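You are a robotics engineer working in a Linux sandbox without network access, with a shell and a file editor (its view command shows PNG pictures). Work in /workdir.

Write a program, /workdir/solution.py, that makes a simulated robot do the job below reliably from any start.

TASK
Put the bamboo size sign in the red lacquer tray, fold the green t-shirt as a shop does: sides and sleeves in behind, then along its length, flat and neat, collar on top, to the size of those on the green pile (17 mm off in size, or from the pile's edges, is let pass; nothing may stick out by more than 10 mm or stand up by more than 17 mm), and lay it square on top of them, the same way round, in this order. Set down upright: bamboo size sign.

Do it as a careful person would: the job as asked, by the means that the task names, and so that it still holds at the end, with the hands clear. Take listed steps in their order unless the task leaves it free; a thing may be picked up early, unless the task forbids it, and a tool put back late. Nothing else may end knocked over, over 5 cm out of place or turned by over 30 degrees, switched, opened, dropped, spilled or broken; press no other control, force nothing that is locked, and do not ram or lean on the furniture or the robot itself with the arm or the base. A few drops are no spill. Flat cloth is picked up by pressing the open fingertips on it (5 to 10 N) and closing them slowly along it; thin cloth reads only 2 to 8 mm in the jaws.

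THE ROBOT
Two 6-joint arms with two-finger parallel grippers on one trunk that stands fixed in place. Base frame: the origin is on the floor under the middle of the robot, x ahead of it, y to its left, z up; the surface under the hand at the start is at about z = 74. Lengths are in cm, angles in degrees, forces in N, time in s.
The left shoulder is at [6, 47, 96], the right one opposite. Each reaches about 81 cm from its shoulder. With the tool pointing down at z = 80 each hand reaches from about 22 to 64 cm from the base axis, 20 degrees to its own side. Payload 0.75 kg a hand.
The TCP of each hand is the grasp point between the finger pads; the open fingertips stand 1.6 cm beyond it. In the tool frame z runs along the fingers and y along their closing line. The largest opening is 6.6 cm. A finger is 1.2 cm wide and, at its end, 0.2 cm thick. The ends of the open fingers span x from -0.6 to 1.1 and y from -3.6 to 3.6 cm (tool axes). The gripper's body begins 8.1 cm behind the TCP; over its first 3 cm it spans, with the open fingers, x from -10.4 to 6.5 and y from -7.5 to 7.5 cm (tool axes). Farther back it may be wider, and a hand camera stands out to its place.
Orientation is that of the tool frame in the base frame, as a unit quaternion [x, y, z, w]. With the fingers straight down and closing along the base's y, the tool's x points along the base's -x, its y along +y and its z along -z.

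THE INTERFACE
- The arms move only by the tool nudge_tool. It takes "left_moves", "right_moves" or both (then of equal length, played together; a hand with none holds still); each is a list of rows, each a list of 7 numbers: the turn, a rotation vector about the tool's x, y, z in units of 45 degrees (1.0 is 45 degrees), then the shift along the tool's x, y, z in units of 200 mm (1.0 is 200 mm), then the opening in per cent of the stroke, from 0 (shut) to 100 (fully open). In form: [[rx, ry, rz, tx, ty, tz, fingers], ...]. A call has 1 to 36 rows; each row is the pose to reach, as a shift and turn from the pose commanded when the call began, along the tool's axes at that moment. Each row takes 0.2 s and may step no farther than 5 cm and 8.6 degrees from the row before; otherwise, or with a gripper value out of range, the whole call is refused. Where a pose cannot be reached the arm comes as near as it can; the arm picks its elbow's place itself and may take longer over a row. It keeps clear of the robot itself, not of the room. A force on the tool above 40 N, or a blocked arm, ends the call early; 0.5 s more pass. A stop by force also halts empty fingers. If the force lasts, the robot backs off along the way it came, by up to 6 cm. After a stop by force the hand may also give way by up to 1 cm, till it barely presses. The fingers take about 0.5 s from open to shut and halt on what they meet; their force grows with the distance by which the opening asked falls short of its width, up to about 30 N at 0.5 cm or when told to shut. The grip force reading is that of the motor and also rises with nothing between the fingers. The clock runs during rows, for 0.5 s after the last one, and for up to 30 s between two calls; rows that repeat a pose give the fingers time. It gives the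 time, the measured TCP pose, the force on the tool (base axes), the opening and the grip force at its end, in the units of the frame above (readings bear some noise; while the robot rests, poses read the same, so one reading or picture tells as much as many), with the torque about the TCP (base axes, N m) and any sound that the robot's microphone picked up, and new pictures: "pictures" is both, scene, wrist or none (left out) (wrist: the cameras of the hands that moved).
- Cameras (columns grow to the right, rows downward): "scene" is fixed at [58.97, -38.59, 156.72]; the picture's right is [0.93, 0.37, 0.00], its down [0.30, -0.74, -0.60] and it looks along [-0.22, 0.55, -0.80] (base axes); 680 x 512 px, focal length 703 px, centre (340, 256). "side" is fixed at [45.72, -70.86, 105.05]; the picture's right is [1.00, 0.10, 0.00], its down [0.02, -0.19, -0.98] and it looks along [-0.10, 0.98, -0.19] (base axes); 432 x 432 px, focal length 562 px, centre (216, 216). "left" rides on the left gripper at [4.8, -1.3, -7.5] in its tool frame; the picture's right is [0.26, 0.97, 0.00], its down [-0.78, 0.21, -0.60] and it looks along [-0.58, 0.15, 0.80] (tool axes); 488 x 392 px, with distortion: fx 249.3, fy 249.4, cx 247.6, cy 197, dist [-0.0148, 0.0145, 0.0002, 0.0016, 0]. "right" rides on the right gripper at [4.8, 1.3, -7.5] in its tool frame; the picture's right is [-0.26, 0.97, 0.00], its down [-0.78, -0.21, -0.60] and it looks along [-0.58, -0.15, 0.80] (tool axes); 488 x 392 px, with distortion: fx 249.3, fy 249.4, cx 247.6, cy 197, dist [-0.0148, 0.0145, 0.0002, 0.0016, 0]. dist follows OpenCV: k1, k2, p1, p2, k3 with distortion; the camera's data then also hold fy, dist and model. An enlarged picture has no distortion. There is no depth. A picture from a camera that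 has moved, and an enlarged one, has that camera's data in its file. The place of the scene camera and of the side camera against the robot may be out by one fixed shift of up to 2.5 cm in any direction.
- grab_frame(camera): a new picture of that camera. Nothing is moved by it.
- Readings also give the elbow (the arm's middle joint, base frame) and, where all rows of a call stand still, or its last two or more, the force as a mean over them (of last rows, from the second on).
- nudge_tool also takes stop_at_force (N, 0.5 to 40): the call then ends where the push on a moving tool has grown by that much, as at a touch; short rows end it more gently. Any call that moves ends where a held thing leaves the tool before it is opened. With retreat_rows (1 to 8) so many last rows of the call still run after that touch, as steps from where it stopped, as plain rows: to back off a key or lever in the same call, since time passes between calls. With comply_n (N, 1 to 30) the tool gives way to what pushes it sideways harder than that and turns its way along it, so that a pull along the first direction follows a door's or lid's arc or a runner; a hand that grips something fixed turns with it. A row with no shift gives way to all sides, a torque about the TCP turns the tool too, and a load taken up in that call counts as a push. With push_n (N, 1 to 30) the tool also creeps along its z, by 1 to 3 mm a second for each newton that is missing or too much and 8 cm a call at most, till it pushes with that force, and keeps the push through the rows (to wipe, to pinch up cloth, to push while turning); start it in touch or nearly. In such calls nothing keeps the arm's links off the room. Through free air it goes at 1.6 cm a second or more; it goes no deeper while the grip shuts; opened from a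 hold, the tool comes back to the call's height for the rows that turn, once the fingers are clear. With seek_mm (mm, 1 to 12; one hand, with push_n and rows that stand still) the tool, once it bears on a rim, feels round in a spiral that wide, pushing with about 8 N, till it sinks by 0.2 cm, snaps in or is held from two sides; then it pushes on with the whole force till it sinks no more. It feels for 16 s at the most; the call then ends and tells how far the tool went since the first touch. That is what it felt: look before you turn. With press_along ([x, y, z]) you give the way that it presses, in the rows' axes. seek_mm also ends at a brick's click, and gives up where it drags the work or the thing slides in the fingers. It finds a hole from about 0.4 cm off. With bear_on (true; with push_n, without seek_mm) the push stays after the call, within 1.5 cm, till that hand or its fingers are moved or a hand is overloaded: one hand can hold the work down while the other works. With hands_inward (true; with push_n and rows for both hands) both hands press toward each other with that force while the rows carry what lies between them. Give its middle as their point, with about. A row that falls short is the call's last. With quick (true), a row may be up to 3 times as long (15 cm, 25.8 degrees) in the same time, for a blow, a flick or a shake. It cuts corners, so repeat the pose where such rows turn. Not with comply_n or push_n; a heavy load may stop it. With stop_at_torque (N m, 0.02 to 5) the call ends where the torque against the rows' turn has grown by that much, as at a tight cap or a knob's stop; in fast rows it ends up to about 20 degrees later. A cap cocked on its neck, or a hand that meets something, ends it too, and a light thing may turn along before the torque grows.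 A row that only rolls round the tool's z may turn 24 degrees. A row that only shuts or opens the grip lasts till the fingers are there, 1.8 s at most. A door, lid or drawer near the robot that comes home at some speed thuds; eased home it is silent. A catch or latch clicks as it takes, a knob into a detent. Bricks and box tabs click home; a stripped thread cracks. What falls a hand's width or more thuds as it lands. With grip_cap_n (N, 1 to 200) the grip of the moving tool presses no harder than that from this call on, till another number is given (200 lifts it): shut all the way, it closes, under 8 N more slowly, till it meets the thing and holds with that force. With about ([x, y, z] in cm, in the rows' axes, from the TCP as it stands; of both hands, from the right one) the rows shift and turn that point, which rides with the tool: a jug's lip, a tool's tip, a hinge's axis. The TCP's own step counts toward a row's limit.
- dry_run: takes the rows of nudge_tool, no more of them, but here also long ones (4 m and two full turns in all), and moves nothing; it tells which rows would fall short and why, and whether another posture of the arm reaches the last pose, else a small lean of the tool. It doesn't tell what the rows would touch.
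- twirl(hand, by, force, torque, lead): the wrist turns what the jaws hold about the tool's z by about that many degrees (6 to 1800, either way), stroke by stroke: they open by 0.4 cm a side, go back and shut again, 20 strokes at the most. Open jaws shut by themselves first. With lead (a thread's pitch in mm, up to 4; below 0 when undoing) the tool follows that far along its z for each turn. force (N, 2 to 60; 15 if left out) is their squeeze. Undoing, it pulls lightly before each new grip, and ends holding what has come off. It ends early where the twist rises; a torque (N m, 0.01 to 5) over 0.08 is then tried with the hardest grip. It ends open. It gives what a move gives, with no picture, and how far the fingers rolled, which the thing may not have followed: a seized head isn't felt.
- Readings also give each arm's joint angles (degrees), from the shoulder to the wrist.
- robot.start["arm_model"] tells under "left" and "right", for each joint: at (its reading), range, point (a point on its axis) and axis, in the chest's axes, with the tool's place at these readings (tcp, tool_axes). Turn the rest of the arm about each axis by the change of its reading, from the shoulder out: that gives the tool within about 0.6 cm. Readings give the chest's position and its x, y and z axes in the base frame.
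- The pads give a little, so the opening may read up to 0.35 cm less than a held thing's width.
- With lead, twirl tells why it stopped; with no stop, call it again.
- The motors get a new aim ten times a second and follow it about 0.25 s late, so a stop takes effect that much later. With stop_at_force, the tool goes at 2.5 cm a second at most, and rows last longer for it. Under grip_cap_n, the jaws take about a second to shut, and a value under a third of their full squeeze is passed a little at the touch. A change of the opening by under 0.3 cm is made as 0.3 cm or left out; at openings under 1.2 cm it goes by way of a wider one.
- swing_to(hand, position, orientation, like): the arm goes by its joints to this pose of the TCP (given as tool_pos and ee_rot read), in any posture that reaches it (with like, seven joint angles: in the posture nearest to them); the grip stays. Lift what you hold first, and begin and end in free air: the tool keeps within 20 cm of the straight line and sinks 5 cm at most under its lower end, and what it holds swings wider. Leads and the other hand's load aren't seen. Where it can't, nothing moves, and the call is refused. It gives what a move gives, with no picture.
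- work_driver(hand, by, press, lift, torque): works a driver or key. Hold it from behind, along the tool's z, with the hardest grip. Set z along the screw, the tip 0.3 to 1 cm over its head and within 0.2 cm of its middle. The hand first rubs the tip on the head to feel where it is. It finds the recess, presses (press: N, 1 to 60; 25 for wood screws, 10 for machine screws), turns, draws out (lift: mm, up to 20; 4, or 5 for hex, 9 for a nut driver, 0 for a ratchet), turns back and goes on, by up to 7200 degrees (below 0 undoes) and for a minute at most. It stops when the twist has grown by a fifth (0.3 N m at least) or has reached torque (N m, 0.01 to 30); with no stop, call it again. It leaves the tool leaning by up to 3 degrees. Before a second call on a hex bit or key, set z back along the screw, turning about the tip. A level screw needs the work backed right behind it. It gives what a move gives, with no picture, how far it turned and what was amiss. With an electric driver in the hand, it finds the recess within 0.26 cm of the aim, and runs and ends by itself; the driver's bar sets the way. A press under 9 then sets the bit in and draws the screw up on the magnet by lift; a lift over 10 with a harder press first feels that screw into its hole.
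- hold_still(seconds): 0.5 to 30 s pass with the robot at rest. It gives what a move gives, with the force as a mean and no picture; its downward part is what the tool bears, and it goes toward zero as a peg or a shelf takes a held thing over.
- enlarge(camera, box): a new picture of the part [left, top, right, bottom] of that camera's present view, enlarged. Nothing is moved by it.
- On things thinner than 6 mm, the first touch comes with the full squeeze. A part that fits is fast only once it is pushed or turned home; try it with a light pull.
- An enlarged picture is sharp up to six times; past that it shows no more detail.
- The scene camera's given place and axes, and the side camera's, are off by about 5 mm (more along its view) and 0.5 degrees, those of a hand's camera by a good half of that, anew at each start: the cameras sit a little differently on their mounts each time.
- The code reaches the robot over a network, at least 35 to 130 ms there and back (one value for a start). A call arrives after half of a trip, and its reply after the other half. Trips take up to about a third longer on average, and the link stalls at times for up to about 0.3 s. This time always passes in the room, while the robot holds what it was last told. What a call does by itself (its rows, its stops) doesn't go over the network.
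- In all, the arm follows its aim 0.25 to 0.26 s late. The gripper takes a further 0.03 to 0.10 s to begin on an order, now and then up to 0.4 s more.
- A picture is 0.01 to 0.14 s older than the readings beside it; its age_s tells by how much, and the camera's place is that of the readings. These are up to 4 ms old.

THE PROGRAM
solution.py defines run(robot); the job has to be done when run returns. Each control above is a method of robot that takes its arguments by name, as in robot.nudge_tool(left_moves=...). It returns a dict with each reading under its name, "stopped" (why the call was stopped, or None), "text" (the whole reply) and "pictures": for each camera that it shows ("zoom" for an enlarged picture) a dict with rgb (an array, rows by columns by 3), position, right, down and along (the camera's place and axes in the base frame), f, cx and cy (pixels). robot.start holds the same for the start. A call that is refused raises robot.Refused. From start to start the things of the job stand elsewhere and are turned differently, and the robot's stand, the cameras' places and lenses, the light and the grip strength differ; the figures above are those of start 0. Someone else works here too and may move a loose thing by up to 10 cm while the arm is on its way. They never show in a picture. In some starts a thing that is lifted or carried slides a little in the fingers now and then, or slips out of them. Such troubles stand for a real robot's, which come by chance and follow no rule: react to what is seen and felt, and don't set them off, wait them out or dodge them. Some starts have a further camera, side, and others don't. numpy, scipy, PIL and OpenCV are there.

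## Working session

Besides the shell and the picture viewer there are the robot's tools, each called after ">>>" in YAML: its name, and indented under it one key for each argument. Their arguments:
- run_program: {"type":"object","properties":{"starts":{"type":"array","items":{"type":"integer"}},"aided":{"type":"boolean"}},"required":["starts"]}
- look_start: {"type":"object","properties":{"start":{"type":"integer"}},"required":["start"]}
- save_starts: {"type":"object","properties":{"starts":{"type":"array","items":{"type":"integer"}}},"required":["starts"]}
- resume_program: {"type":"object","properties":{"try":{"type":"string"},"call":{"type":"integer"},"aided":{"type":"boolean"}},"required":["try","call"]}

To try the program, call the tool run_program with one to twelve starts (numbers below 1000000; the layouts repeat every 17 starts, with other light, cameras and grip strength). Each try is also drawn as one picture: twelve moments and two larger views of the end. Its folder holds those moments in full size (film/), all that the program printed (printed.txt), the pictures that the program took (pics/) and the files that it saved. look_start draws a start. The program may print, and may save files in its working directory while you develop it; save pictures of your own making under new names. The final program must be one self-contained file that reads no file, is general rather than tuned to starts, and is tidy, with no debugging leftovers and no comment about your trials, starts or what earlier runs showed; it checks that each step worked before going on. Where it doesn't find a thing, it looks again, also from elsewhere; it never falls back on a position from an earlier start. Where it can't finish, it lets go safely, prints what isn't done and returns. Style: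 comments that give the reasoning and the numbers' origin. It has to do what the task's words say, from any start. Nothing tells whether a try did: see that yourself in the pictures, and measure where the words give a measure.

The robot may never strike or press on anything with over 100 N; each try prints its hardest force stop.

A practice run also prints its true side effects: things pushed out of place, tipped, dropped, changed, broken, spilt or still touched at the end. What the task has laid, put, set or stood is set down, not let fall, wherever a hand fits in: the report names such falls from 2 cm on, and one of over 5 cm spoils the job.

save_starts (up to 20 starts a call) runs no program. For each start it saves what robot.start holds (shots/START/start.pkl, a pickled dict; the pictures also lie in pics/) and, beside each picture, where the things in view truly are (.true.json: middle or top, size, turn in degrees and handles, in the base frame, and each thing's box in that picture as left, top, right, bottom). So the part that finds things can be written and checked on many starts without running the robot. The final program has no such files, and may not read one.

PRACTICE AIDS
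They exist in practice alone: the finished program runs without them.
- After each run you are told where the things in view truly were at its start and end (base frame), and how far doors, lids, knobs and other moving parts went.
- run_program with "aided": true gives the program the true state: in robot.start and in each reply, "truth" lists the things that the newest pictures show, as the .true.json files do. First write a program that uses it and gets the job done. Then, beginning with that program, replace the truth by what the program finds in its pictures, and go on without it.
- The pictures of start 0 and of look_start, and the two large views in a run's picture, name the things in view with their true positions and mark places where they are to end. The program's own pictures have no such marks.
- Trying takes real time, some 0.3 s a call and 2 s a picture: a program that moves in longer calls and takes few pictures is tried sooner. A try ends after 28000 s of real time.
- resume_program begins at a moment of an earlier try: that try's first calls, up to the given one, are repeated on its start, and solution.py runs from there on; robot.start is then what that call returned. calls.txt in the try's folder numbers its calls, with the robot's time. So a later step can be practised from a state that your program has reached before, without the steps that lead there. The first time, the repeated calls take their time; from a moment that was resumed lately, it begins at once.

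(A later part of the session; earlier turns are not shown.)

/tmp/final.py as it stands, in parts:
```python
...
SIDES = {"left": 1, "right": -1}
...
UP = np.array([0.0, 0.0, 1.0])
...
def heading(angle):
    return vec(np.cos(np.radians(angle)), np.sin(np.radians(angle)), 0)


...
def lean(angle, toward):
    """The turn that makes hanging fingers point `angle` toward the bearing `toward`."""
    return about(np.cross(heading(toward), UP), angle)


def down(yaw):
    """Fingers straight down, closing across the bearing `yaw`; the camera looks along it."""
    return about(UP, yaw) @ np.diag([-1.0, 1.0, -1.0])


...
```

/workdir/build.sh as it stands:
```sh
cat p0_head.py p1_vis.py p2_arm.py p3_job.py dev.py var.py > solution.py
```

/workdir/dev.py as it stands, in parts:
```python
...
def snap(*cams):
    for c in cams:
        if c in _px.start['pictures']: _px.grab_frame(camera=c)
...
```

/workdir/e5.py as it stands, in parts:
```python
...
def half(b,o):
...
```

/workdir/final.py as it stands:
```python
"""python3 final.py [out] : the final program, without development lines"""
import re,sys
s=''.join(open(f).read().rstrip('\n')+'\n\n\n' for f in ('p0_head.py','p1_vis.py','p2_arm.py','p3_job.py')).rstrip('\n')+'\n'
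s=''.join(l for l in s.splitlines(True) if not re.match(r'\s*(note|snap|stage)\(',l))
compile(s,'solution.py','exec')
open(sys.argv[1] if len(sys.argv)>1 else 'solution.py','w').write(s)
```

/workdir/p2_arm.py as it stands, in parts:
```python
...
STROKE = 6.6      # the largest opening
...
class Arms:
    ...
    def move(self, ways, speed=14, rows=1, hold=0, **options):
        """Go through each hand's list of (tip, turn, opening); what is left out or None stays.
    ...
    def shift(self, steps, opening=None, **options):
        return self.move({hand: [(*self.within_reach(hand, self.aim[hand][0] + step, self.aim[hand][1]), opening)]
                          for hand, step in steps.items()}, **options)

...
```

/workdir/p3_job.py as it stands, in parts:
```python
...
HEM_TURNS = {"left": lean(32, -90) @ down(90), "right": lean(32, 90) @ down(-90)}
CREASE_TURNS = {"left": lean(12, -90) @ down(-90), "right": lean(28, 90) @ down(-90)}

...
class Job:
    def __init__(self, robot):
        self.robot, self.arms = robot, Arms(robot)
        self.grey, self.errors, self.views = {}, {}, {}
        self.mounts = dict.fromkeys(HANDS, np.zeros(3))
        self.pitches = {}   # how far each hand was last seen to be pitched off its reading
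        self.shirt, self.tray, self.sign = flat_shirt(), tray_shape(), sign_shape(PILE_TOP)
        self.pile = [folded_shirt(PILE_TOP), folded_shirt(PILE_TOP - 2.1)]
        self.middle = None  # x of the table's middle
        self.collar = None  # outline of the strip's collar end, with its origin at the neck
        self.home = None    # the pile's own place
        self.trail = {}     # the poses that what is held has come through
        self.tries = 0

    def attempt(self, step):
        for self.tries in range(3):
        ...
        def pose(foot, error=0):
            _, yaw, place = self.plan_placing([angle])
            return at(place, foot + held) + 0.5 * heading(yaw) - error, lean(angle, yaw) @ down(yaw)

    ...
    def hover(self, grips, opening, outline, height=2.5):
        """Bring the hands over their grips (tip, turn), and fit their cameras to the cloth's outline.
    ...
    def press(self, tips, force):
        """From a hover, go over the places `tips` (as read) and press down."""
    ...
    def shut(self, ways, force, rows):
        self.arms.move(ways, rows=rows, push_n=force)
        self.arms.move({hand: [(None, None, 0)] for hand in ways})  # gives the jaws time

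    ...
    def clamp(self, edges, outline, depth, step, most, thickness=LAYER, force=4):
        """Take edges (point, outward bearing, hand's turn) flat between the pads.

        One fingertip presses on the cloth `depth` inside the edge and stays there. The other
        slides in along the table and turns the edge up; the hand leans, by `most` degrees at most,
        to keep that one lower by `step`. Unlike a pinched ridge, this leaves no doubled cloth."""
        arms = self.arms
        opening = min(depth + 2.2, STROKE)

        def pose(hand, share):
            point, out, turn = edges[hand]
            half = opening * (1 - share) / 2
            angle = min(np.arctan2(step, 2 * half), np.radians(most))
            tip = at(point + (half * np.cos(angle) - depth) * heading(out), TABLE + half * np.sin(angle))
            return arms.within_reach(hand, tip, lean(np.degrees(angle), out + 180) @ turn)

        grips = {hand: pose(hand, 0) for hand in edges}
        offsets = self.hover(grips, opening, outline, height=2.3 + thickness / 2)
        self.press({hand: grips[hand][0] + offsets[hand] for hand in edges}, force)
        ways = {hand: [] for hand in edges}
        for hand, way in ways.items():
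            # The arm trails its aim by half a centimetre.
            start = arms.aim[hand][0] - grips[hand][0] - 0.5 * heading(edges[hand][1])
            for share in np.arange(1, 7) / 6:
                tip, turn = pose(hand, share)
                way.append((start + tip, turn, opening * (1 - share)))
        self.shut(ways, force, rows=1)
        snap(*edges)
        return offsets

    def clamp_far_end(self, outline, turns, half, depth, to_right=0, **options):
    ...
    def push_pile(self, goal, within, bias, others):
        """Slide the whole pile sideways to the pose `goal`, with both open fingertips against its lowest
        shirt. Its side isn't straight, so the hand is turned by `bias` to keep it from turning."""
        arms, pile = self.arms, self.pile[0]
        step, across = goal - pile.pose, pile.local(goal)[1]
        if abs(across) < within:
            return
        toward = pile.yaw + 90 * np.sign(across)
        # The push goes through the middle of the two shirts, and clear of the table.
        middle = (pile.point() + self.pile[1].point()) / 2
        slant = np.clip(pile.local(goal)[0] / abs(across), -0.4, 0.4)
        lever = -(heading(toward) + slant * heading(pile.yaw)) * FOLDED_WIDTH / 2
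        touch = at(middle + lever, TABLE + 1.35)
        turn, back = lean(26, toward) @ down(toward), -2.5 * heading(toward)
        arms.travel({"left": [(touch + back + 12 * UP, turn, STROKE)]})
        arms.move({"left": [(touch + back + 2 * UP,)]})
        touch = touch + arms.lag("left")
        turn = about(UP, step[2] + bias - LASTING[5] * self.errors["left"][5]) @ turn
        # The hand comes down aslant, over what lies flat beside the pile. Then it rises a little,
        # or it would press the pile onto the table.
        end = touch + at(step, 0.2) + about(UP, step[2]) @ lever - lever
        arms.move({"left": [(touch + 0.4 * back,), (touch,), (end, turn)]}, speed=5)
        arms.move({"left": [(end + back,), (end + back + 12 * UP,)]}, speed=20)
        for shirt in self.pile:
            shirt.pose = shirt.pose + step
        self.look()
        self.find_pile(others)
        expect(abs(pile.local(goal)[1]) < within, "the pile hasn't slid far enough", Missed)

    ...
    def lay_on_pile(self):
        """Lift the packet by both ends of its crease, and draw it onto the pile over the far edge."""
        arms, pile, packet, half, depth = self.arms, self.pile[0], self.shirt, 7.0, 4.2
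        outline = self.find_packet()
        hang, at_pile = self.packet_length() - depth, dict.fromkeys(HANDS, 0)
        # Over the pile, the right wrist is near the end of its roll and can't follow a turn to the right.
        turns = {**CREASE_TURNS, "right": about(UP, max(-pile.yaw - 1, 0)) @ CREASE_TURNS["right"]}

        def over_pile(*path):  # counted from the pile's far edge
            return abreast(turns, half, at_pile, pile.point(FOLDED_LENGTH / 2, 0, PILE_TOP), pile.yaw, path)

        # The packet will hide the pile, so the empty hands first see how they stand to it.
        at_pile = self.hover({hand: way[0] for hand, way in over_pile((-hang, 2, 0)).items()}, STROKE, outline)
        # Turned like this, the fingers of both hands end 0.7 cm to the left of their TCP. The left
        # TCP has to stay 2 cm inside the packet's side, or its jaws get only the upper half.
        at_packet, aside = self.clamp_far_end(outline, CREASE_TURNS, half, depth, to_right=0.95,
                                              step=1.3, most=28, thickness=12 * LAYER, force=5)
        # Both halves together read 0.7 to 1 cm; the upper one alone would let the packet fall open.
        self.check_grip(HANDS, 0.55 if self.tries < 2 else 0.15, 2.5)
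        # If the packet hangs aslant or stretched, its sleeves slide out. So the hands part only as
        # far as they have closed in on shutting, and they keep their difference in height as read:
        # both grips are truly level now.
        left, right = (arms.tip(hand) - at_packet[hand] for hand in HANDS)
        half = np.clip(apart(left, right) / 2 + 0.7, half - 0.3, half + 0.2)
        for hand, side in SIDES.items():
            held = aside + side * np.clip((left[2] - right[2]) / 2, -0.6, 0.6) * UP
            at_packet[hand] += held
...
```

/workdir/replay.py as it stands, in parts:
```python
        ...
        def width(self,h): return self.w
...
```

View /workdir/v/a.jpg

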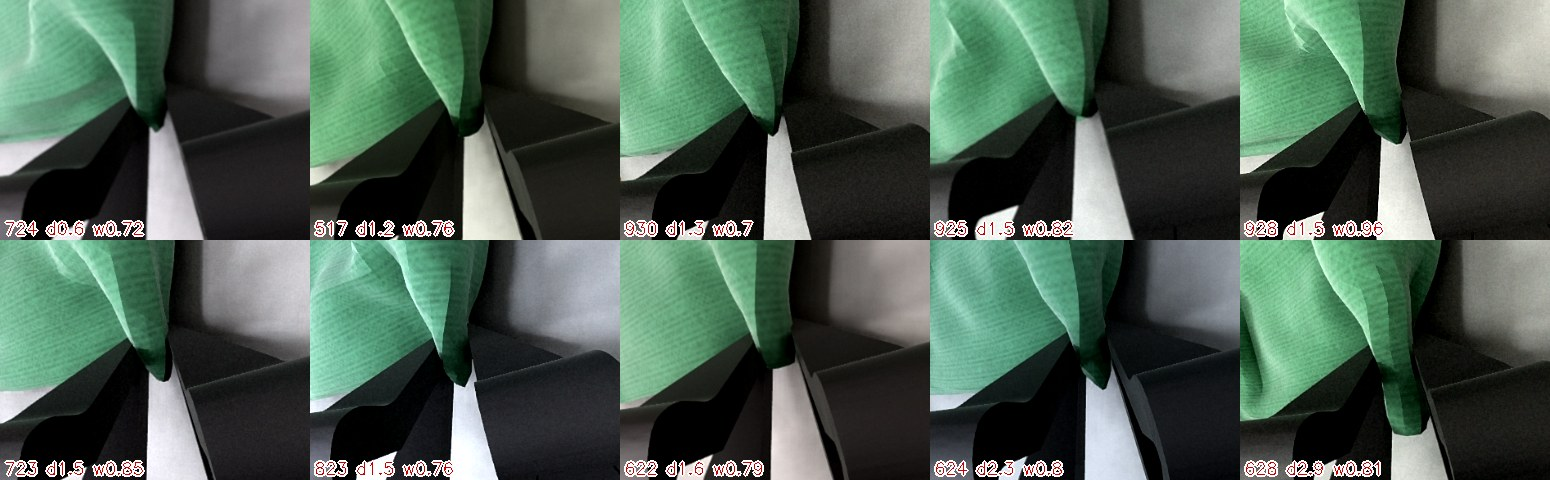

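```bash
cd /workdir && cp p3_job.py old/p3_job_028.py && python3 - <<'EOF'
s=open('p3_job.py').read()
def r(a,b):
    global s
    assert s.count(a)==1,a
    s=s.replace(a,b)
r("self.shirt, 7.0, 4.2","self.shirt, 6.85, 4.2")
r('"right": lean(28, 90) @ down(-90)}','"right": lean(30, 90) @ down(-90)}')
r("""        # Turned like this, the fingers of both hands end 0.7 cm to the left of their TCP. The left
        # TCP has to stay 2 cm inside the packet's side, or its jaws get only the upper half.
""","")
r("to_right=0.95,","self.to_right,")
r("""        self.tries = 0

    def attempt""","""        self.to_right = 0.45  # shift of the grips on the crease: there the fingers end left of their TCP
        self.tries = 0

    def attempt""")
r("""        # Both halves together read 0.7 to 1 cm; the upper one alone would let the packet fall open.
""","""        # Both halves together read 0.7 to 1 cm; one alone would let the packet fall open. That is
        # what jaws get that are too near the side, so the next try is farther in.
        self.to_right += 0.6 * sum(side for hand, side in SIDES.items() if arms.width(hand) <= 0.55)
""")
r("""        self.press({hand: grips[hand][0] + offsets[hand] for hand in edges}, force)
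        ways = {hand: [] for hand in edges}
        for hand, way in ways.items():
            # The arm trails its aim by half a centimetre.
            start = arms.aim[hand][0] - grips[hand][0] - 0.5 * heading(edges[hand][1])
            for share in np.arange(1, 7) / 6:
                tip, turn = pose(hand, share)
                way.append((start + tip, turn, opening * (1 - share)))
        self.shut(ways, force, rows=1)
        snap(*edges)
        return offsets
""","""        tips = {hand: grips[hand][0] + offsets[hand] for hand in edges}
        for harder in (0, 1, 3):
            if harder:
                arms.shift(dict.fromkeys(tips, 3.5 * UP))
                arms.move({hand: [(tip + height * UP, grips[hand][1], opening)] for hand, tip in tips.items()}, hold=1)
            self.press(tips, force + harder)
            ways = {hand: [] for hand in tips}
            for hand, way in ways.items():
                # The arm trails its aim by half a centimetre.
                start = arms.aim[hand][0] - grips[hand][0] - 0.5 * heading(edges[hand][1])
                for share in np.arange(1, 7) / 6:
                    tip, turn = pose(hand, share)
                    way.append((start + tip, turn, opening * (1 - share)))
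            self.shut(ways, force + harder, rows=1)
            # A hand whose fingertip has slid over the edge tries again, harder and a little farther out.
            tips = {hand: tip + 0.3 * heading(edges[hand][1]) for hand, tip in tips.items() if arms.width(hand) < 0.1}
            if not tips:
                break
        snap(*edges)
        return offsets
""")
r("""        opening = min(depth + 2.2, STROKE)
""","""        opening, height = min(depth + 2.2, STROKE), 2.3 + thickness / 2
""")
r("self.hover(grips, opening, outline, height=2.3 + thickness / 2)","self.hover(grips, opening, outline, height)")
r('[(end + back,), (end + back + 12 * UP,)]','[(end + back + 1.5 * UP,), (end + back + 12 * UP,)]')
open('p3_job.py','w').write(s)
EOF
sh build.sh; timeout 500 python3 mock.py q 0 1 3 7 8 9 10 12 16 | cut -c1-300; sed -n 1,200p mock.py | grep -n "width\|slip\|argv\|environ" | cut -c1-220
```

```text
0 sim time 185 {'move_sign l wall': 1.3, 'turn_strip l platform': 1.7, 'fold_in_half l table': 0.9, 'fold_in_half r table': 1.5, 'lay_on_pile hands': 1.3, 'lay_on_pile l pile': 1.0, 'lay_on_pile r table': 1.7}
1 sim time 184 {'turn_strip l platform': 1.8, 'fold_in_half l table': 0.9, 'fold_in_half l pile': 1.4, 'fold_in_half r table': 1.5, 'lay_on_pile hands': 1.3, 'lay_on_pile l pile': 1.6, 'lay_on_pile r table': 1.7}
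3 sim time 186 {'turn_strip l platform': 1.8, 'fold_in_half l table': 0.9, 'fold_in_half r table': 1.5, 'lay_on_pile hands': 1.3, 'lay_on_pile l jump': 1.4, 'lay_on_pile l pile': 1.4, 'lay_on_pile r table': 1.7}
7 sim time 186 {'fold_in_half l table': 0.9, 'fold_in_half r table': 1.5, 'lay_on_pile hands': 1.2, 'lay_on_pile l jump': 1.4, 'lay_on_pile l pile': 1.4, 'lay_on_pile r table': 1.7}
8 sim time 186 {'turn_shirt l platform': 1.1, 'turn_shirt r platform': 1.3, 'turn_strip l platform': 1.7, 'fold_in_half l table': 0.9, 'fold_in_half r table': 1.5, 'fetch_pile l platform': 1.7, 'lay_on_pile hands': 1.3, 'lay_on_pile l jump': 1.4, 'lay_on_pile l pile': 1.6, 'lay_on_pile r table': 1.7
9 sim time 185 {'fold_in_half l table': 0.9, 'fold_in_half l pile': 1.6, 'fold_in_half r table': 1.5, 'lay_on_pile hands': 1.3, 'lay_on_pile l jump': 1.6, 'lay_on_pile l pile': 1.4, 'lay_on_pile r table': 1.7}
10 sim time 185 {'fold_in_half l table': 0.9, 'fold_in_half l pile': 0.5, 'fold_in_half r table': 1.5, 'lay_on_pile hands': 1.3, 'lay_on_pile l pile': 0.6, 'lay_on_pile r table': 1.7}
12 sim time 185 {'fold_in_half l table': 0.9, 'fold_in_half l pile': -0.2, 'fold_in_half r table': 1.5, 'lay_on_pile hands': 1.3, 'lay_on_pile l pile': 0.6, 'lay_on_pile r table': 1.7}
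16 sim time 186 {'fold_in_half l table': 0.9, 'fold_in_half l pile': -0.2, 'fold_in_half r table': 1.5, 'lay_on_pile hands': 1.3, 'lay_on_pile l pile': 0.6, 'lay_on_pile r table': 1.7}
18:            r[h+'_tool_pos']=list(p); r[h+'_ee_rot']=list(Rotation.from_matrix(R).as_quat()); r[h+'_width']=max(2.9 if 'sign' in s.stage else 1.0 if 'pile' in s.stage else .4,s.o[h]*.066)
22:        if os.environ.get('K')==' '.join(k) and v<2.5: print(k[1],round(v,1),*[((p+1.6*R[:,2]).round(1).tolist(),R[:,2].round(2).tolist()) for p,R in s.P.values()])
29:            os.environ.get('J')==s.stage+h[0] and print(j.round(),(p+1.6*R[:,2]).round(1),R[:,2].round(2)); s.low(h[0]+' jump',(45-abs(j-s.J[h]).max())/5); s.J[h]=j
79:  for i in map(int,sys.argv[2:]):
81:    if sys.argv[1]=='q': G['_log']=lambda *a: sys.exit(a[0][-700:]) if 'Traceback' in str(a[0]) else None
```

```bash
cd /workdir && sed "s/else .4,s.o\[h\]\*.066)/else 0 if s.stage=='fold_second_side' and h=='right' and s.t<T1 else .4,s.o[h]*.066)/; 1i T1=float(__import__('os').environ.get('T1',75))" mock.py > mock2.py; sed -n 10,17p mock.py | cut -c1-160; T1=76 python3 mock2.py v 4 2>&1 | tail -3 | cut -c1-300; sed -n '/== fold_second_side/,/== turn_strip/p' log.txt | cut -c1-170; python3 final.py; cp solution.py old/final_031.py; diff old/final_028.py solution.py | grep '^>'
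```

```text
        s.P={h:(np.array(s.start[h+'_tool_pos'],float),Rotation.from_quat(s.start[h+'_ee_rot']).as_matrix()) for h in HANDS}; s.P0=dict(s.P)
        s.J={h:kin.joints(h,*s.P[h]) for h in HANDS}; s.wall=round((s.T[1].pose[0]-33.3)/5)*5+72.5
        s.fing={h:cv2.morphologyEx((s.start['pictures'][h]['rgb'].max(2)<70).astype(np.uint8),cv2.MORPH_OPEN,np.ones((7,7)))>0 for h in HANDS}
        for h in HANDS: s.fing[h][:100]=0
    def rep(s):
        r=dict(s.start); r.update(time=round(s.t,1),stopped=None,text='',pictures={})
        for h,(p,R) in s.P.items():
            p=p.copy(); p[2]+=max(0,74.1-(p+1.6*R[:,2])[2]); r[h+'_gripper_force']=25.
[187] look.look.travel t=200.8 | l [31.1, 39.1, 116.3] F=[1, 0, 0] w=6.6000000000000005 g=25 | r [40.0, -37.3, 114.4] F=[1, 1, 0] w=6.6000000000000005 g=25
  # pile [0.38, 0.56, 0.9] [33.28, 29.92, 0.77] [34.68, 28.85, -0.88] [33.28, 29.81, 0.8]
4 sim time 201 {'turn_strip l platform': 1.8, 'fold_in_half l table': 0.7, 'fold_in_half r table': 1.5, 'lay_on_pile hands': 1.3, 'lay_on_pile l jump': 1.8, 'lay_on_pile l pile': 1.0, 'lay_on_pile r table': 1.7}
> CREASE_TURNS = {"left": lean(12, -90) @ down(-90), "right": lean(30, 90) @ down(-90)}
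>         self.to_right = 0.45  # shift of the grips on the crease: there the fingers end left of their TCP
>         opening, height = min(depth + 2.2, STROKE), 2.3 + thickness / 2
>         offsets = self.hover(grips, opening, outline, height)
>         tips = {hand: grips[hand][0] + offsets[hand] for hand in edges}
>         for harder in (0, 1, 3):
>             if harder:
>                 arms.shift(dict.fromkeys(tips, 3.5 * UP))
>                 arms.move({hand: [(tip + height * UP, grips[hand][1], opening)] for hand, tip in tips.items()}, hold=1)
>             self.press(tips, force + harder)
>             ways = {hand: [] for hand in tips}
>             for hand, way in ways.items():
>                 # The arm trails its aim by half a centimetre.
>                 start = arms.aim[hand][0] - grips[hand][0] - 0.5 * heading(edges[hand][1])
>                 for share in np.arange(1, 7) / 6:
>                     tip, turn = pose(hand, share)
>                     way.append((start + tip, turn, opening * (1 - share)))
>             self.shut(ways, force + harder, rows=1)
>             # A hand whose fingertip has slid over the edge tries again, harder and a little farther out.
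>             tips = {hand: tip + 0.3 * heading(edges[hand][1]) for hand, tip in tips.items() if arms.width(hand) < 0.1}
>             if not tips:
>                 break
>         arms.move({"left": [(end + back + 1.5 * UP,), (end + back + 12 * UP,)]}, speed=20)
>         arms, pile, packet, half, depth = self.arms, self.pile[0], self.shirt, 6.85, 4.2
>         at_packet, aside = self.clamp_far_end(outline, CREASE_TURNS, half, depth, self.to_right,
>         # Both halves together read 0.7 to 1 cm; one alone would let the packet fall open. That is
>         # what jaws get that are too near the side, so the next try is farther in.
>         self.to_right += 0.6 * sum(side for hand, side in SIDES.items() if arms.width(hand) <= 0.55)
sed: can't read log.txt: No such file or directory
```

```bash
cd /workdir && sh build.sh; T1=72 python3 mock2.py v 4 2>&1 | sed -n '/== fold_second_side/,/== turn_strip/p' | cut -c1-150 | sed 's/0000000000[0-9]*//g' | head -28; python3 final.py; cmp solution.py old/final_031.py && echo same
```

```text
== fold_second_side (after call 51) cpu=1.6
  # part [56.12, -28.63, 94.25] 1.0
  # part [55.45, -28.93, 93.07] 1.0
  # far [9.16, 9.22]
[52] clamp.hover.travel t=59.2 | l [28.8, 1.8, 83.8] F=[1, 0, 0] w=4.6 g=25 | r [38.9, -27.6, 83.8] F=[1, 1, 0] w=4.6 g=25
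[53] fold_second_side.clamp.hover t=60.6 | l [28.8, 1.8, 76.8] F=[1, 0, 0] w=4.6 g=25 | r [38.9, -27.6, 76.8] F=[1, 1, 0] w=4.6 g=25
  # hand error left [-0.29, 0.05, 0.05, -0.16, 0.35, -0.26] [0.0] 288.0
  # hand error right [-0.27, 0.14, -0.1, -0.12, 0.07, 0.05] [0.0] 295.0
[56] clamp.press.shift t=63.0 | l [29.1, 1.7, 74.1] F=[1, 0, 0] w=4.6 g=25 | r [39.2, -27.7, 74.1] F=[1, 1, 0] w=4.6 g=25
[57] fold_second_side.clamp.shut t=64.8 | l [31.6, 2.9, 74.1] F=[1, 0, 0] w=0.4 g=25 | r [42.0, -27.6, 74.1] F=[1, 1, 0] w=0 g=25
[58] fold_second_side.clamp.shut t=65.6 | l [31.6, 2.9, 74.1] F=[1, 0, 0] w=0.4 g=25 | r [42.0, -27.6, 74.1] F=[1, 1, 0] w=0 g=25
[59] fold_second_side.clamp.shift t=66.6 | r [42.0, -27.6, 77.2] F=[1, 1, 0] w=0 g=25
[60] attempt.fold_second_side.clamp t=67.8 | r [38.9, -27.8, 76.8] F=[1, 1, 0] w=4.6 g=25
[61] clamp.press.shift t=70.4 | r [38.9, -27.8, 74.1] F=[1, 1, 0] w=4.6 g=25
[62] fold_second_side.clamp.shut t=72.2 | r [41.7, -27.6, 74.1] F=[1, 1, 0] w=0.4 g=25
[63] fold_second_side.clamp.shut t=73.0 | r [41.7, -27.6, 74.1] F=[1, 1, 0] w=0.4 g=25
[66] fold_second_side.carry.reach t=76.2 | l [55.9, 4.9, 82.4] F=[1, 0, 0] w=0.4 g=25 | r [54.8, -26.3, 78.6] F=[1, 1, 0] w=0.4 g=25
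  # lag [-0.06, 0.0, 0.0] [-0.0, 0.0, 0.0]
[67] fold_second_side.carry.reach t=77.6 | l [60.0, 5.3, 76.4] F=[1, 0, 0] w=0.4 g=25 | r [57.1, -26.1, 75.7] F=[1, 1, 0] w=0.4 g=25
  # ends [-0.0, -0.0, 0.0] [0.0, 0.0, 0.0]
[68] attempt.fold_second_side.let_go t=78.4 | l [60.0, 5.3, 76.4] F=[1, 0, 0] w=2.4 g=25 | r [57.1, -26.1, 75.7] F=[1, 1, 0] w=2.400000
[70] fold_second_side.let_go.shift t=79.4 | l [63.4, 4.5, 76.7] F=[1, 0, 0] w=2.4 g=25 | r [60.5, -25.6, 76.0] F=[1, 1, 0] w=2.40000000
[71] fold_second_side.let_go.shift t=80.6 | l [64.1, 4.5, 83.7] F=[1, 0, 0] w=2.4 g=25 | r [61.2, -25.6, 83.0] F=[1, 1, 0] w=2.40000000
[72] look.look.travel t=83.2 | l [31.1, 39.0, 116.0] F=[1, 0, 0] w=6.6 g=25 | r [40.0, -37.0, 114.0] F=[1, 1, 0] w=6.6 g
  # find t-shirt with its sides folded in 0.82 [54.0, -28.9, 90.0]
  # strip [55.3, -28.8, 93.0] [18.71, 18.79]
== turn_strip (after call 76) cpu=2.0
same
```

>>> run_program:
  starts: [1228,1237,1326,1327,1330,1332,1333,1335,1337,1338,1339,1341]

```text
start 1228: the program ran to its end; ended at 232 s after 174 calls; force stops 0; side effects: none; picture: runs/031_start1228/film.png
truly, at the start (base frame, cm): bamboo size sign middle [33.1, 30.3, 80.9], turned -85.0 degrees; red lacquer tray top [62.0, 31.5, 74.5], turned -59.0 degrees; green t-shirt middle [47.4, -6.9, 74.2], its own corners (two of the hem, then the upper outer ends) [[26.2, 12.2, 74.2], [22.6, -20.9, 74.2], [56.1, -33.2, 74.3], [61.3, 16.9, 74.2]], the middle of its top edge [67.6, -9.1, 74.2], 100% lying open; folded green t-shirt middle [33.4, 30.6, 77.1], turned -89.0 degrees; folded green t-shirt middle [34.5, 29.9, 75.0], turned -91.0 degrees; tea towel middle [37.4, 58.1, 75.4], its own corners [[40.0, 56.5, 74.1], [45.5, 52.7, 74.1], [32.6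, 50.9, 74.1], [26.9, 67.8, 74.7]], 37% lying open; lacquer tray middle [62.0, 31.5, 74.6], turned -59.0 degrees
truly, at the end (base frame, cm): bamboo size sign middle [62.0, 31.9, 77.2], turned -58.0 degrees; red lacquer tray top [62.0, 31.5, 74.5], turned -59.0 degrees; green t-shirt middle [33.0, -1.4, 74.7], its own corners (two of the hem, then the upper outer ends) [[53.4, 1.9, 75.2], [54.8, -1.9, 75.1], [23.8, 4.2, 75.8], [20.4, -8.3, 74.9]], the middle of its top edge [15.8, -1.4, 71.0], 44% lying open; folded green t-shirt middle [33.4, 30.6, 77.1], turned -89.0 degrees; folded green t-shirt middle [34.5, 29.9, 75.0], turned -91.0 degrees
Trying again: the jaws haven't got it.
Trying again: the jaws haven't got it.
Trying again: the jaws haven't got it.
Not done: fold the t-shirt, lay the t-shirt square on the pile; the jaws haven't got it.

start 1237: the program ran to its end; ended at 186 s after 143 calls; force stops 0; side effects: none; picture: runs/031_start1237/film.png
truly, at the start (base frame, cm): bamboo size sign middle [32.9, 30.7, 80.9], turned -86.0 degrees; red lacquer tray top [61.2, 27.8, 74.5], turned -90.0 degrees; green t-shirt middle [49.2, -12.3, 74.2], its own corners (two of the hem, then the upper outer ends) [[27.4, 6.1, 74.2], [24.9, -27.1, 74.2], [58.7, -38.3, 74.3], [62.5, 12.0, 74.2]], the middle of its top edge [69.4, -13.8, 74.2], 100% lying open; folded green t-shirt middle [33.2, 31.0, 77.1], turned -90.0 degrees; folded green t-shirt middle [34.3, 30.2, 75.0], turned -93.0 degrees; tea towel middle [37.4, 53.1, 75.4], its own corners [[40.0, 51.5, 74.1], [45.5, 47.7, 74.1], [32.6, 45.9, 74.1], [26.9, 62.8, 74.7]], 37% lying open; lacquer tray middle [61.2, 27.8, 74.6], turned -90.0 degrees
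truly, at the end (base frame, cm): bamboo size sign middle [61.8, 27.5, 77.2], turned -88.0 degrees; red lacquer tray top [61.2, 27.8, 74.5], turned -90.0 degrees; green t-shirt middle [30.8, 29.9, 79.4], its own corners (two of the hem, then the upper outer ends) [[40.9, 32.2, 78.3], [39.9, 27.1, 78.7], [33.5, 36.7, 79.8], [35.9, 23.7, 80.3]], the middle of its top edge [42.5, 29.5, 78.3], 26% lying open; folded green t-shirt middle [33.7, 29.8, 77.1], turned -91.0 degrees; folded green t-shirt middle [34.7, 29.6, 75.0], turned -92.0 degrees; tea towel middle [37.4, 53.1, 75.4], its own corners [[40.0, 51.5, 74.1], [45.5, 47.7, 74.1], [32.6, 45.9, 74.1], [26.9, 62.8, 74.7]], 37% lying open

start 1326: the program ran to its end; ended at 186 s after 144 calls; force stops 0; side effects: none; picture: runs/031_start1326/film.png
truly, at the start (base frame, cm): bamboo size sign middle [33.2, 31.3, 80.9], turned -83.0 degrees; red lacquer tray top [64.4, 30.9, 74.5], turned -81.0 degrees; green t-shirt middle [44.7, -6.5, 74.2], its own corners (two of the hem, then the upper outer ends) [[21.9, 10.6, 74.2], [21.2, -22.7, 74.2], [55.7, -32.0, 74.3], [56.7, 18.5, 74.3]], the middle of its top edge [65.0, -6.9, 74.2], 100% lying open; folded green t-shirt middle [33.5, 31.7, 77.1], turned -87.0 degrees; folded green t-shirt middle [34.7, 31.1, 75.0], turned -90.0 degrees; lacquer tray middle [64.4, 30.9, 74.6], turned -81.0 degrees; tea towel middle [37.4, 58.1, 75.4], its own corners [[40.0, 56.5, 74.1], [45.5, 52.7, 74.1], [32.6, 50.9, 74.1], [26.9, 67.8, 74.7]], 37% lying open
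truly, at the end (base frame, cm): bamboo size sign middle [64.7, 31.2, 77.2], turned -70.0 degrees; red lacquer tray top [64.4, 30.9, 74.5], turned -81.0 degrees; green t-shirt middle [31.3, 31.5, 79.4], its own corners (two of the hem, then the upper outer ends) [[41.5, 33.1, 78.4], [40.5, 28.2, 79.4], [33.3, 37.5, 79.3], [36.5, 25.4, 80.5]], the middle of its top edge [42.9, 31.7, 78.3], 26% lying open; folded green t-shirt middle [33.8, 31.5, 77.1], turned -88.0 degrees; folded green t-shirt middle [35.2, 31.8, 75.0], turned -89.0 degrees

start 1327: the program ran to its end; ended at 193 s after 144 calls; force stops 0; side effects: none; picture: runs/031_start1327/film.png
truly, at the start (base frame, cm): bamboo size sign middle [32.7, 29.7, 80.9], turned -89.0 degrees; red lacquer tray top [58.6, 30.2, 74.5], turned -65.0 degrees; green t-shirt middle [46.5, -10.8, 74.2], its own corners (two of the hem, then the upper outer ends) [[23.5, 6.0, 74.2], [23.2, -27.2, 74.2], [57.8, -36.1, 74.3], [58.2, 14.3, 74.3]], the middle of its top edge [66.8, -11.0, 74.2], 100% lying open; folded green t-shirt middle [33.0, 30.0, 77.1], turned -93.0 degrees; folded green t-shirt middle [34.0, 28.9, 75.0], turned -96.0 degrees; lacquer tray middle [58.6, 30.2, 74.6], turned -65.0 degrees; tea towel middle [37.4, 53.1, 75.4], its own corners [[40.0, 51.5, 74.1], [45.5, 47.7, 74.1], [32.6, 45.9, 74.1], [26.9, 62.8, 74.7]], 37% lying open
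truly, at the end (base frame, cm): bamboo size sign middle [59.1, 30.3, 77.2], turned -64.0 degrees; red lacquer tray top [58.6, 30.2, 74.5], turned -65.0 degrees; green t-shirt middle [31.4, 29.5, 79.3], its own corners (two of the hem, then the upper outer ends) [[40.9, 30.5, 78.5], [39.8, 24.8, 78.6], [34.3, 36.1, 79.5], [37.3, 24.0, 79.8]], the middle of its top edge [43.3, 28.1, 78.3], 27% lying open; folded green t-shirt middle [33.3, 29.7, 77.1], turned -93.0 degrees; folded green t-shirt middle [34.3, 29.1, 75.0], turned -94.0 degrees; tea towel middle [37.4, 53.1, 75.4], its own corners [[40.0, 51.5, 74.1], [45.5, 47.7, 74.1], [32.6, 45.9, 74.1], [26.9, 62.8, 74.7]], 37% lying open

start 1330: the program ran to its end; ended at 219 s after 160 calls; force stops 1, the hardest at 40 N; side effects: none; picture: runs/031_start1330/film.png
truly, at the start (base frame, cm): bamboo size sign middle [33.1, 30.3, 80.9], turned -85.0 degrees; red lacquer tray top [62.0, 31.5, 74.5], turned -59.0 degrees; green t-shirt middle [47.4, -6.9, 74.2], its own corners (two of the hem, then the upper outer ends) [[26.2, 12.2, 74.2], [22.6, -20.9, 74.2], [56.1, -33.2, 74.3], [61.3, 16.9, 74.2]], the middle of its top edge [67.6, -9.1, 74.2], 100% lying open; folded green t-shirt middle [33.4, 30.6, 77.1], turned -89.0 degrees; folded green t-shirt middle [34.5, 29.9, 75.0], turned -91.0 degrees; lacquer tray middle [62.0, 31.5, 74.6], turned -59.0 degrees; tea towel middle [37.4, 58.1, 75.4], its own corners [[40.0, 56.5, 74.1], [45.5, 52.7, 74.1], [32.6, 50.9, 74.1], [26.9, 67.8, 74.7]], 37% lying open
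truly, at the end (base frame, cm): bamboo size sign middle [62.1, 31.1, 77.2], turned -59.0 degrees; red lacquer tray top [62.0, 31.5, 74.5], turned -59.0 degrees; green t-shirt middle [31.6, 30.6, 79.4], its own corners (two of the hem, then the upper outer ends) [[43.1, 31.3, 78.3], [40.5, 26.6, 79.2], [32.8, 37.0, 79.3], [36.7, 25.2, 80.5]], the middle of its top edge [42.6, 29.8, 78.9], 26% lying open; folded green t-shirt middle [33.5, 30.5, 77.1], turned -91.0 degrees; folded green t-shirt middle [34.6, 30.2, 75.0], turned -92.0 degrees
Trying again: a hand has met something.

start 1332: the program ran to its end; ended at 192 s after 143 calls; force stops 0; side effects: none; picture: runs/031_start1332/film.png
truly, at the start (base frame, cm): bamboo size sign middle [33.4, 32.3, 80.9], turned -81.0 degrees; red lacquer tray top [58.5, 34.1, 74.5], turned -100.0 degrees; green t-shirt middle [47.4, -5.6, 74.2], its own corners (two of the hem, then the upper outer ends) [[25.5, 12.8, 74.2], [23.1, -20.4, 74.2], [57.0, -31.5, 74.3], [60.5, 18.7, 74.3]], the middle of its top edge [67.6, -7.0, 74.2], 100% lying open; folded green t-shirt middle [33.7, 32.6, 77.1], turned -85.0 degrees; folded green t-shirt middle [35.0, 32.2, 75.0], turned -87.0 degrees; tea towel middle [37.4, 58.1, 75.4], its own corners [[40.0, 56.5, 74.1], [45.5, 52.7, 74.1], [32.6, 50.9, 74.1], [26.9, 67.8, 74.7]], 37% lying open; lacquer tray middle [58.5, 34.1, 74.6], turned -100.0 degrees
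truly, at the end (base frame, cm): bamboo size sign middle [59.4, 34.4, 77.2], turned -99.0 degrees; red lacquer tray top [58.5, 34.1, 74.5], turned -100.0 degrees; green t-shirt middle [32.6, 32.9, 79.3], its own corners (two of the hem, then the upper outer ends) [[42.2, 35.9, 78.9], [42.7, 29.8, 78.8], [34.1, 39.2, 79.3], [39.2, 28.2, 79.6]], the middle of its top edge [43.8, 33.2, 78.4], 26% lying open; folded green t-shirt middle [33.6, 32.1, 77.1], turned -87.0 degrees; folded green t-shirt middle [35.1, 32.6, 75.0], turned -87.0 degrees

start 1333: the program ran to its end; ended at 192 s after 145 calls; force stops 0; side effects: none; picture: runs/031_start1333/film.png
truly, at the start (base frame, cm): bamboo size sign middle [33.0, 31.4, 80.9], turned -90.0 degrees; red lacquer tray top [62.0, 36.7, 74.5], turned -90.0 degrees; green t-shirt middle [45.7, -7.1, 74.2], its own corners (two of the hem, then the upper outer ends) [[25.3, 12.9, 74.2], [20.3, -20.0, 74.2], [53.2, -33.8, 74.3], [60.9, 16.1, 74.3]], the middle of its top edge [65.8, -10.2, 74.2], 100% lying open; folded green t-shirt middle [33.3, 31.7, 77.1], turned -94.0 degrees; folded green t-shirt middle [34.3, 30.4, 75.0], turned -97.0 degrees; lacquer tray middle [62.0, 36.7, 74.6], turned -90.0 degrees; tea towel middle [37.4, 58.1, 75.4], its own corners [[40.0, 56.5, 74.1], [45.5, 52.7, 74.1], [32.6, 50.9, 74.1], [26.9, 67.8, 74.7]], 37% lying open
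truly, at the end (base frame, cm): bamboo size sign middle [62.0, 36.4, 77.2], turned -92.0 degrees; red lacquer tray top [62.0, 36.7, 74.5], turned -90.0 degrees; green t-shirt middle [32.3, 31.5, 79.4], its own corners (two of the hem, then the upper outer ends) [[43.1, 30.2, 79.2], [40.6, 25.9, 79.0], [35.3, 37.1, 79.5], [34.9, 27.1, 79.4]], the middle of its top edge [44.0, 30.0, 79.1], 27% lying open; folded green t-shirt middle [34.0, 31.2, 77.1], turned -100.0 degrees; folded green t-shirt middle [35.1, 30.2, 75.0], turned -101.0 degrees

start 1335: the program ran to its end; ended at 199 s after 153 calls; force stops 0; side effects: none; picture: runs/031_start1335/film.png
truly, at the start (base frame, cm): bamboo size sign middle [32.8, 29.7, 80.9], turned -90.0 degrees; red lacquer tray top [60.4, 32.7, 74.5], turned -95.0 degrees; green t-shirt middle [47.2, -7.0, 74.2], its own corners (two of the hem, then the upper outer ends) [[25.8, 11.9, 74.2], [22.5, -21.3, 74.2], [56.2, -33.2, 74.3], [61.1, 17.0, 74.3]], the middle of its top edge [67.4, -8.9, 74.2], 100% lying open; folded green t-shirt middle [33.1, 30.0, 77.1], turned -93.0 degrees; folded green t-shirt middle [34.1, 28.8, 75.0], turned -96.0 degrees; lacquer tray middle [60.4, 32.7, 74.6], turned -95.0 degrees; tea towel middle [37.4, 58.1, 75.4], its own corners [[40.0, 56.5, 74.1], [45.5, 52.7, 74.1], [32.6, 50.9, 74.1], [26.9, 67.8, 74.7]], 37% lying open
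truly, at the end (base frame, cm): bamboo size sign middle [60.9, 32.9, 77.2], turned -93.0 degrees; red lacquer tray top [60.4, 32.7, 74.5], turned -95.0 degrees; green t-shirt middle [32.0, 30.5, 79.3], its own corners (two of the hem, then the upper outer ends) [[42.4, 32.9, 78.7], [42.0, 25.3, 78.6], [34.4, 37.7, 79.5], [37.1, 25.3, 79.5]], the middle of its top edge [43.2, 28.4, 78.3], 26% lying open; folded green t-shirt middle [33.4, 29.9, 77.1], turned -94.0 degrees; folded green t-shirt middle [34.4, 29.3, 75.0], turned -95.0 degrees

start 1337: the program ran to its end; ended at 192 s after 144 calls; force stops 0; side effects: none; picture: runs/031_start1337/film.png
truly, at the start (base frame, cm): bamboo size sign middle [32.4, 30.2, 80.9], turned -88.0 degrees; red lacquer tray top [60.3, 30.7, 74.5], turned -63.0 degrees; green t-shirt middle [47.9, -5.9, 74.2], its own corners (two of the hem, then the upper outer ends) [[25.9, 12.2, 74.2], [23.7, -21.1, 74.2], [57.7, -31.9, 74.3], [61.0, 18.5, 74.3]], the middle of its top edge [68.2, -7.2, 74.2], 100% lying open; folded green t-shirt middle [32.7, 30.5, 77.1], turned -92.0 degrees; folded green t-shirt middle [33.7, 29.5, 75.0], turned -94.0 degrees; lacquer tray middle [60.3, 30.7, 74.6], turned -63.0 degrees; tea towel middle [37.4, 58.1, 75.4], its own corners [[40.0, 56.5, 74.1], [45.5, 52.7, 74.1], [32.6, 50.9, 74.1], [26.9, 67.8, 74.7]], 37% lying open
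truly, at the end (base frame, cm): bamboo size sign middle [60.5, 30.5, 77.2], turned -62.0 degrees; red lacquer tray top [60.3, 30.7, 74.5], turned -63.0 degrees; green t-shirt middle [31.7, 30.5, 79.3], its own corners (two of the hem, then the upper outer ends) [[41.5, 32.2, 79.0], [41.3, 27.1, 78.7], [33.2, 37.1, 79.3], [36.0, 24.2, 79.9]], the middle of its top edge [43.5, 30.5, 78.3], 27% lying open; folded green t-shirt middle [33.0, 30.1, 77.1], turned -93.0 degrees; folded green t-shirt middle [34.2, 29.6, 75.0], turned -94.0 degrees

start 1338: the program ran to its end; ended at 199 s after 145 calls; force stops 0; side effects: none; picture: runs/031_start1338/film.png
truly, at the start (base frame, cm): bamboo size sign middle [38.3, 30.3, 80.9], turned -87.0 degrees; red lacquer tray top [60.5, 34.6, 74.5], turned -98.0 degrees; green t-shirt middle [49.4, -10.7, 74.2], its own corners (two of the hem, then the upper outer ends) [[27.4, 7.4, 74.2], [25.2, -25.8, 74.2], [59.2, -36.7, 74.3], [62.5, 13.7, 74.3]], the middle of its top edge [69.7, -12.1, 74.2], 100% lying open; folded green t-shirt middle [38.7, 30.6, 77.1], turned -91.0 degrees; folded green t-shirt middle [39.7, 29.7, 75.0], turned -93.0 degrees; tea towel middle [42.4, 53.1, 75.4], its own corners [[45.0, 51.5, 74.1], [50.5, 47.7, 74.1], [37.6, 45.9, 74.1], [31.9, 62.8, 74.7]], 37% lying open; lacquer tray middle [60.5, 34.6, 74.6], turned -98.0 degrees
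truly, at the end (base frame, cm): bamboo size sign middle [61.1, 34.4, 77.2], turned -95.0 degrees; red lacquer tray top [60.5, 34.6, 74.5], turned -98.0 degrees; green t-shirt middle [36.3, 30.5, 79.3], its own corners (two of the hem, then the upper outer ends) [[46.7, 31.2, 78.8], [46.6, 26.7, 79.2], [37.4, 35.6, 79.0], [40.3, 24.6, 79.8]], the middle of its top edge [47.6, 29.5, 79.0], 26% lying open; folded green t-shirt middle [38.0, 30.4, 77.1], turned -90.0 degrees; folded green t-shirt middle [39.1, 30.2, 75.0], turned -91.0 degrees

start 1339: the program ran to its end; ended at 192 s after 145 calls; force stops 0; side effects: none; picture: runs/031_start1339/film.png
truly, at the start (base frame, cm): bamboo size sign middle [32.9, 30.7, 80.9], turned -86.0 degrees; red lacquer tray top [61.2, 27.8, 74.5], turned -90.0 degrees; green t-shirt middle [49.2, -12.3, 74.2], its own corners (two of the hem, then the upper outer ends) [[27.4, 6.1, 74.2], [24.9, -27.1, 74.2], [58.7, -38.3, 74.3], [62.5, 12.0, 74.2]], the middle of its top edge [69.4, -13.8, 74.2], 100% lying open; folded green t-shirt middle [33.2, 31.0, 77.1], turned -90.0 degrees; folded green t-shirt middle [34.3, 30.2, 75.0], turned -93.0 degrees; lacquer tray middle [61.2, 27.8, 74.6], turned -90.0 degrees; tea towel middle [37.4, 53.1, 75.4], its own corners [[40.0, 51.5, 74.1], [45.5, 47.7, 74.1], [32.6, 45.9, 74.1], [26.9, 62.8, 74.7]], 37% lying open
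truly, at the end (base frame, cm): bamboo size sign middle [61.3, 27.9, 77.2], turned -87.0 degrees; red lacquer tray top [61.2, 27.8, 74.5], turned -90.0 degrees; green t-shirt middle [31.3, 29.4, 79.3], its own corners (two of the hem, then the upper outer ends) [[41.4, 31.1, 79.0], [39.9, 25.3, 78.8], [34.1, 35.2, 79.3], [36.7, 23.2, 79.7]], the middle of its top edge [42.9, 29.2, 78.3], 26% lying open; folded green t-shirt middle [33.6, 29.9, 77.1], turned -89.0 degrees; folded green t-shirt middle [34.6, 29.7, 75.0], turned -91.0 degrees

start 1341: the program ran to its end; ended at 190 s after 145 calls; force stops 0; side effects: none; picture: runs/031_start1341/film.png
truly, at the start (base frame, cm): bamboo size sign middle [33.1, 30.0, 80.9], turned -81.0 degrees; red lacquer tray top [54.7, 31.5, 74.5], turned -90.0 degrees; green t-shirt middle [47.1, -12.0, 74.2], its own corners (two of the hem, then the upper outer ends) [[24.9, 5.9, 74.2], [23.1, -27.4, 74.2], [57.2, -37.9, 74.3], [60.0, 12.5, 74.3]], the middle of its top edge [67.4, -13.2, 74.2], 100% lying open; folded green t-shirt middle [33.4, 30.4, 77.1], turned -85.0 degrees; folded green t-shirt middle [34.8, 30.0, 75.0], turned -87.0 degrees; lacquer tray middle [54.7, 31.5, 74.6], turned -90.0 degrees; tea towel middle [37.4, 53.1, 75.4], its own corners [[40.0, 51.5, 74.1], [45.5, 47.7, 74.1], [32.6, 45.9, 74.1], [26.9, 62.8, 74.7]], 37% lying open
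truly, at the end (base frame, cm): bamboo size sign middle [55.2, 31.5, 77.2], turned -89.0 degrees; red lacquer tray top [54.7, 31.5, 74.5], turned -90.0 degrees; green t-shirt middle [32.0, 30.2, 79.3], its own corners (two of the hem, then the upper outer ends) [[42.7, 35.2, 78.6], [41.5, 26.3, 79.4], [32.6, 35.9, 79.1], [37.0, 25.7, 79.4]], the middle of its top edge [43.2, 30.2, 78.3], 27% lying open; folded green t-shirt middle [33.7, 30.6, 77.1], turned -86.0 degrees; folded green t-shirt middle [35.2, 30.8, 75.0], turned -88.0 degrees; tea towel middle [37.4, 53.1, 75.4], its own corners [[40.0, 51.5, 74.1], [45.5, 47.7, 74.1], [32.6, 45.9, 74.1], [26.9, 62.8, 74.7]], 37% lying open
```

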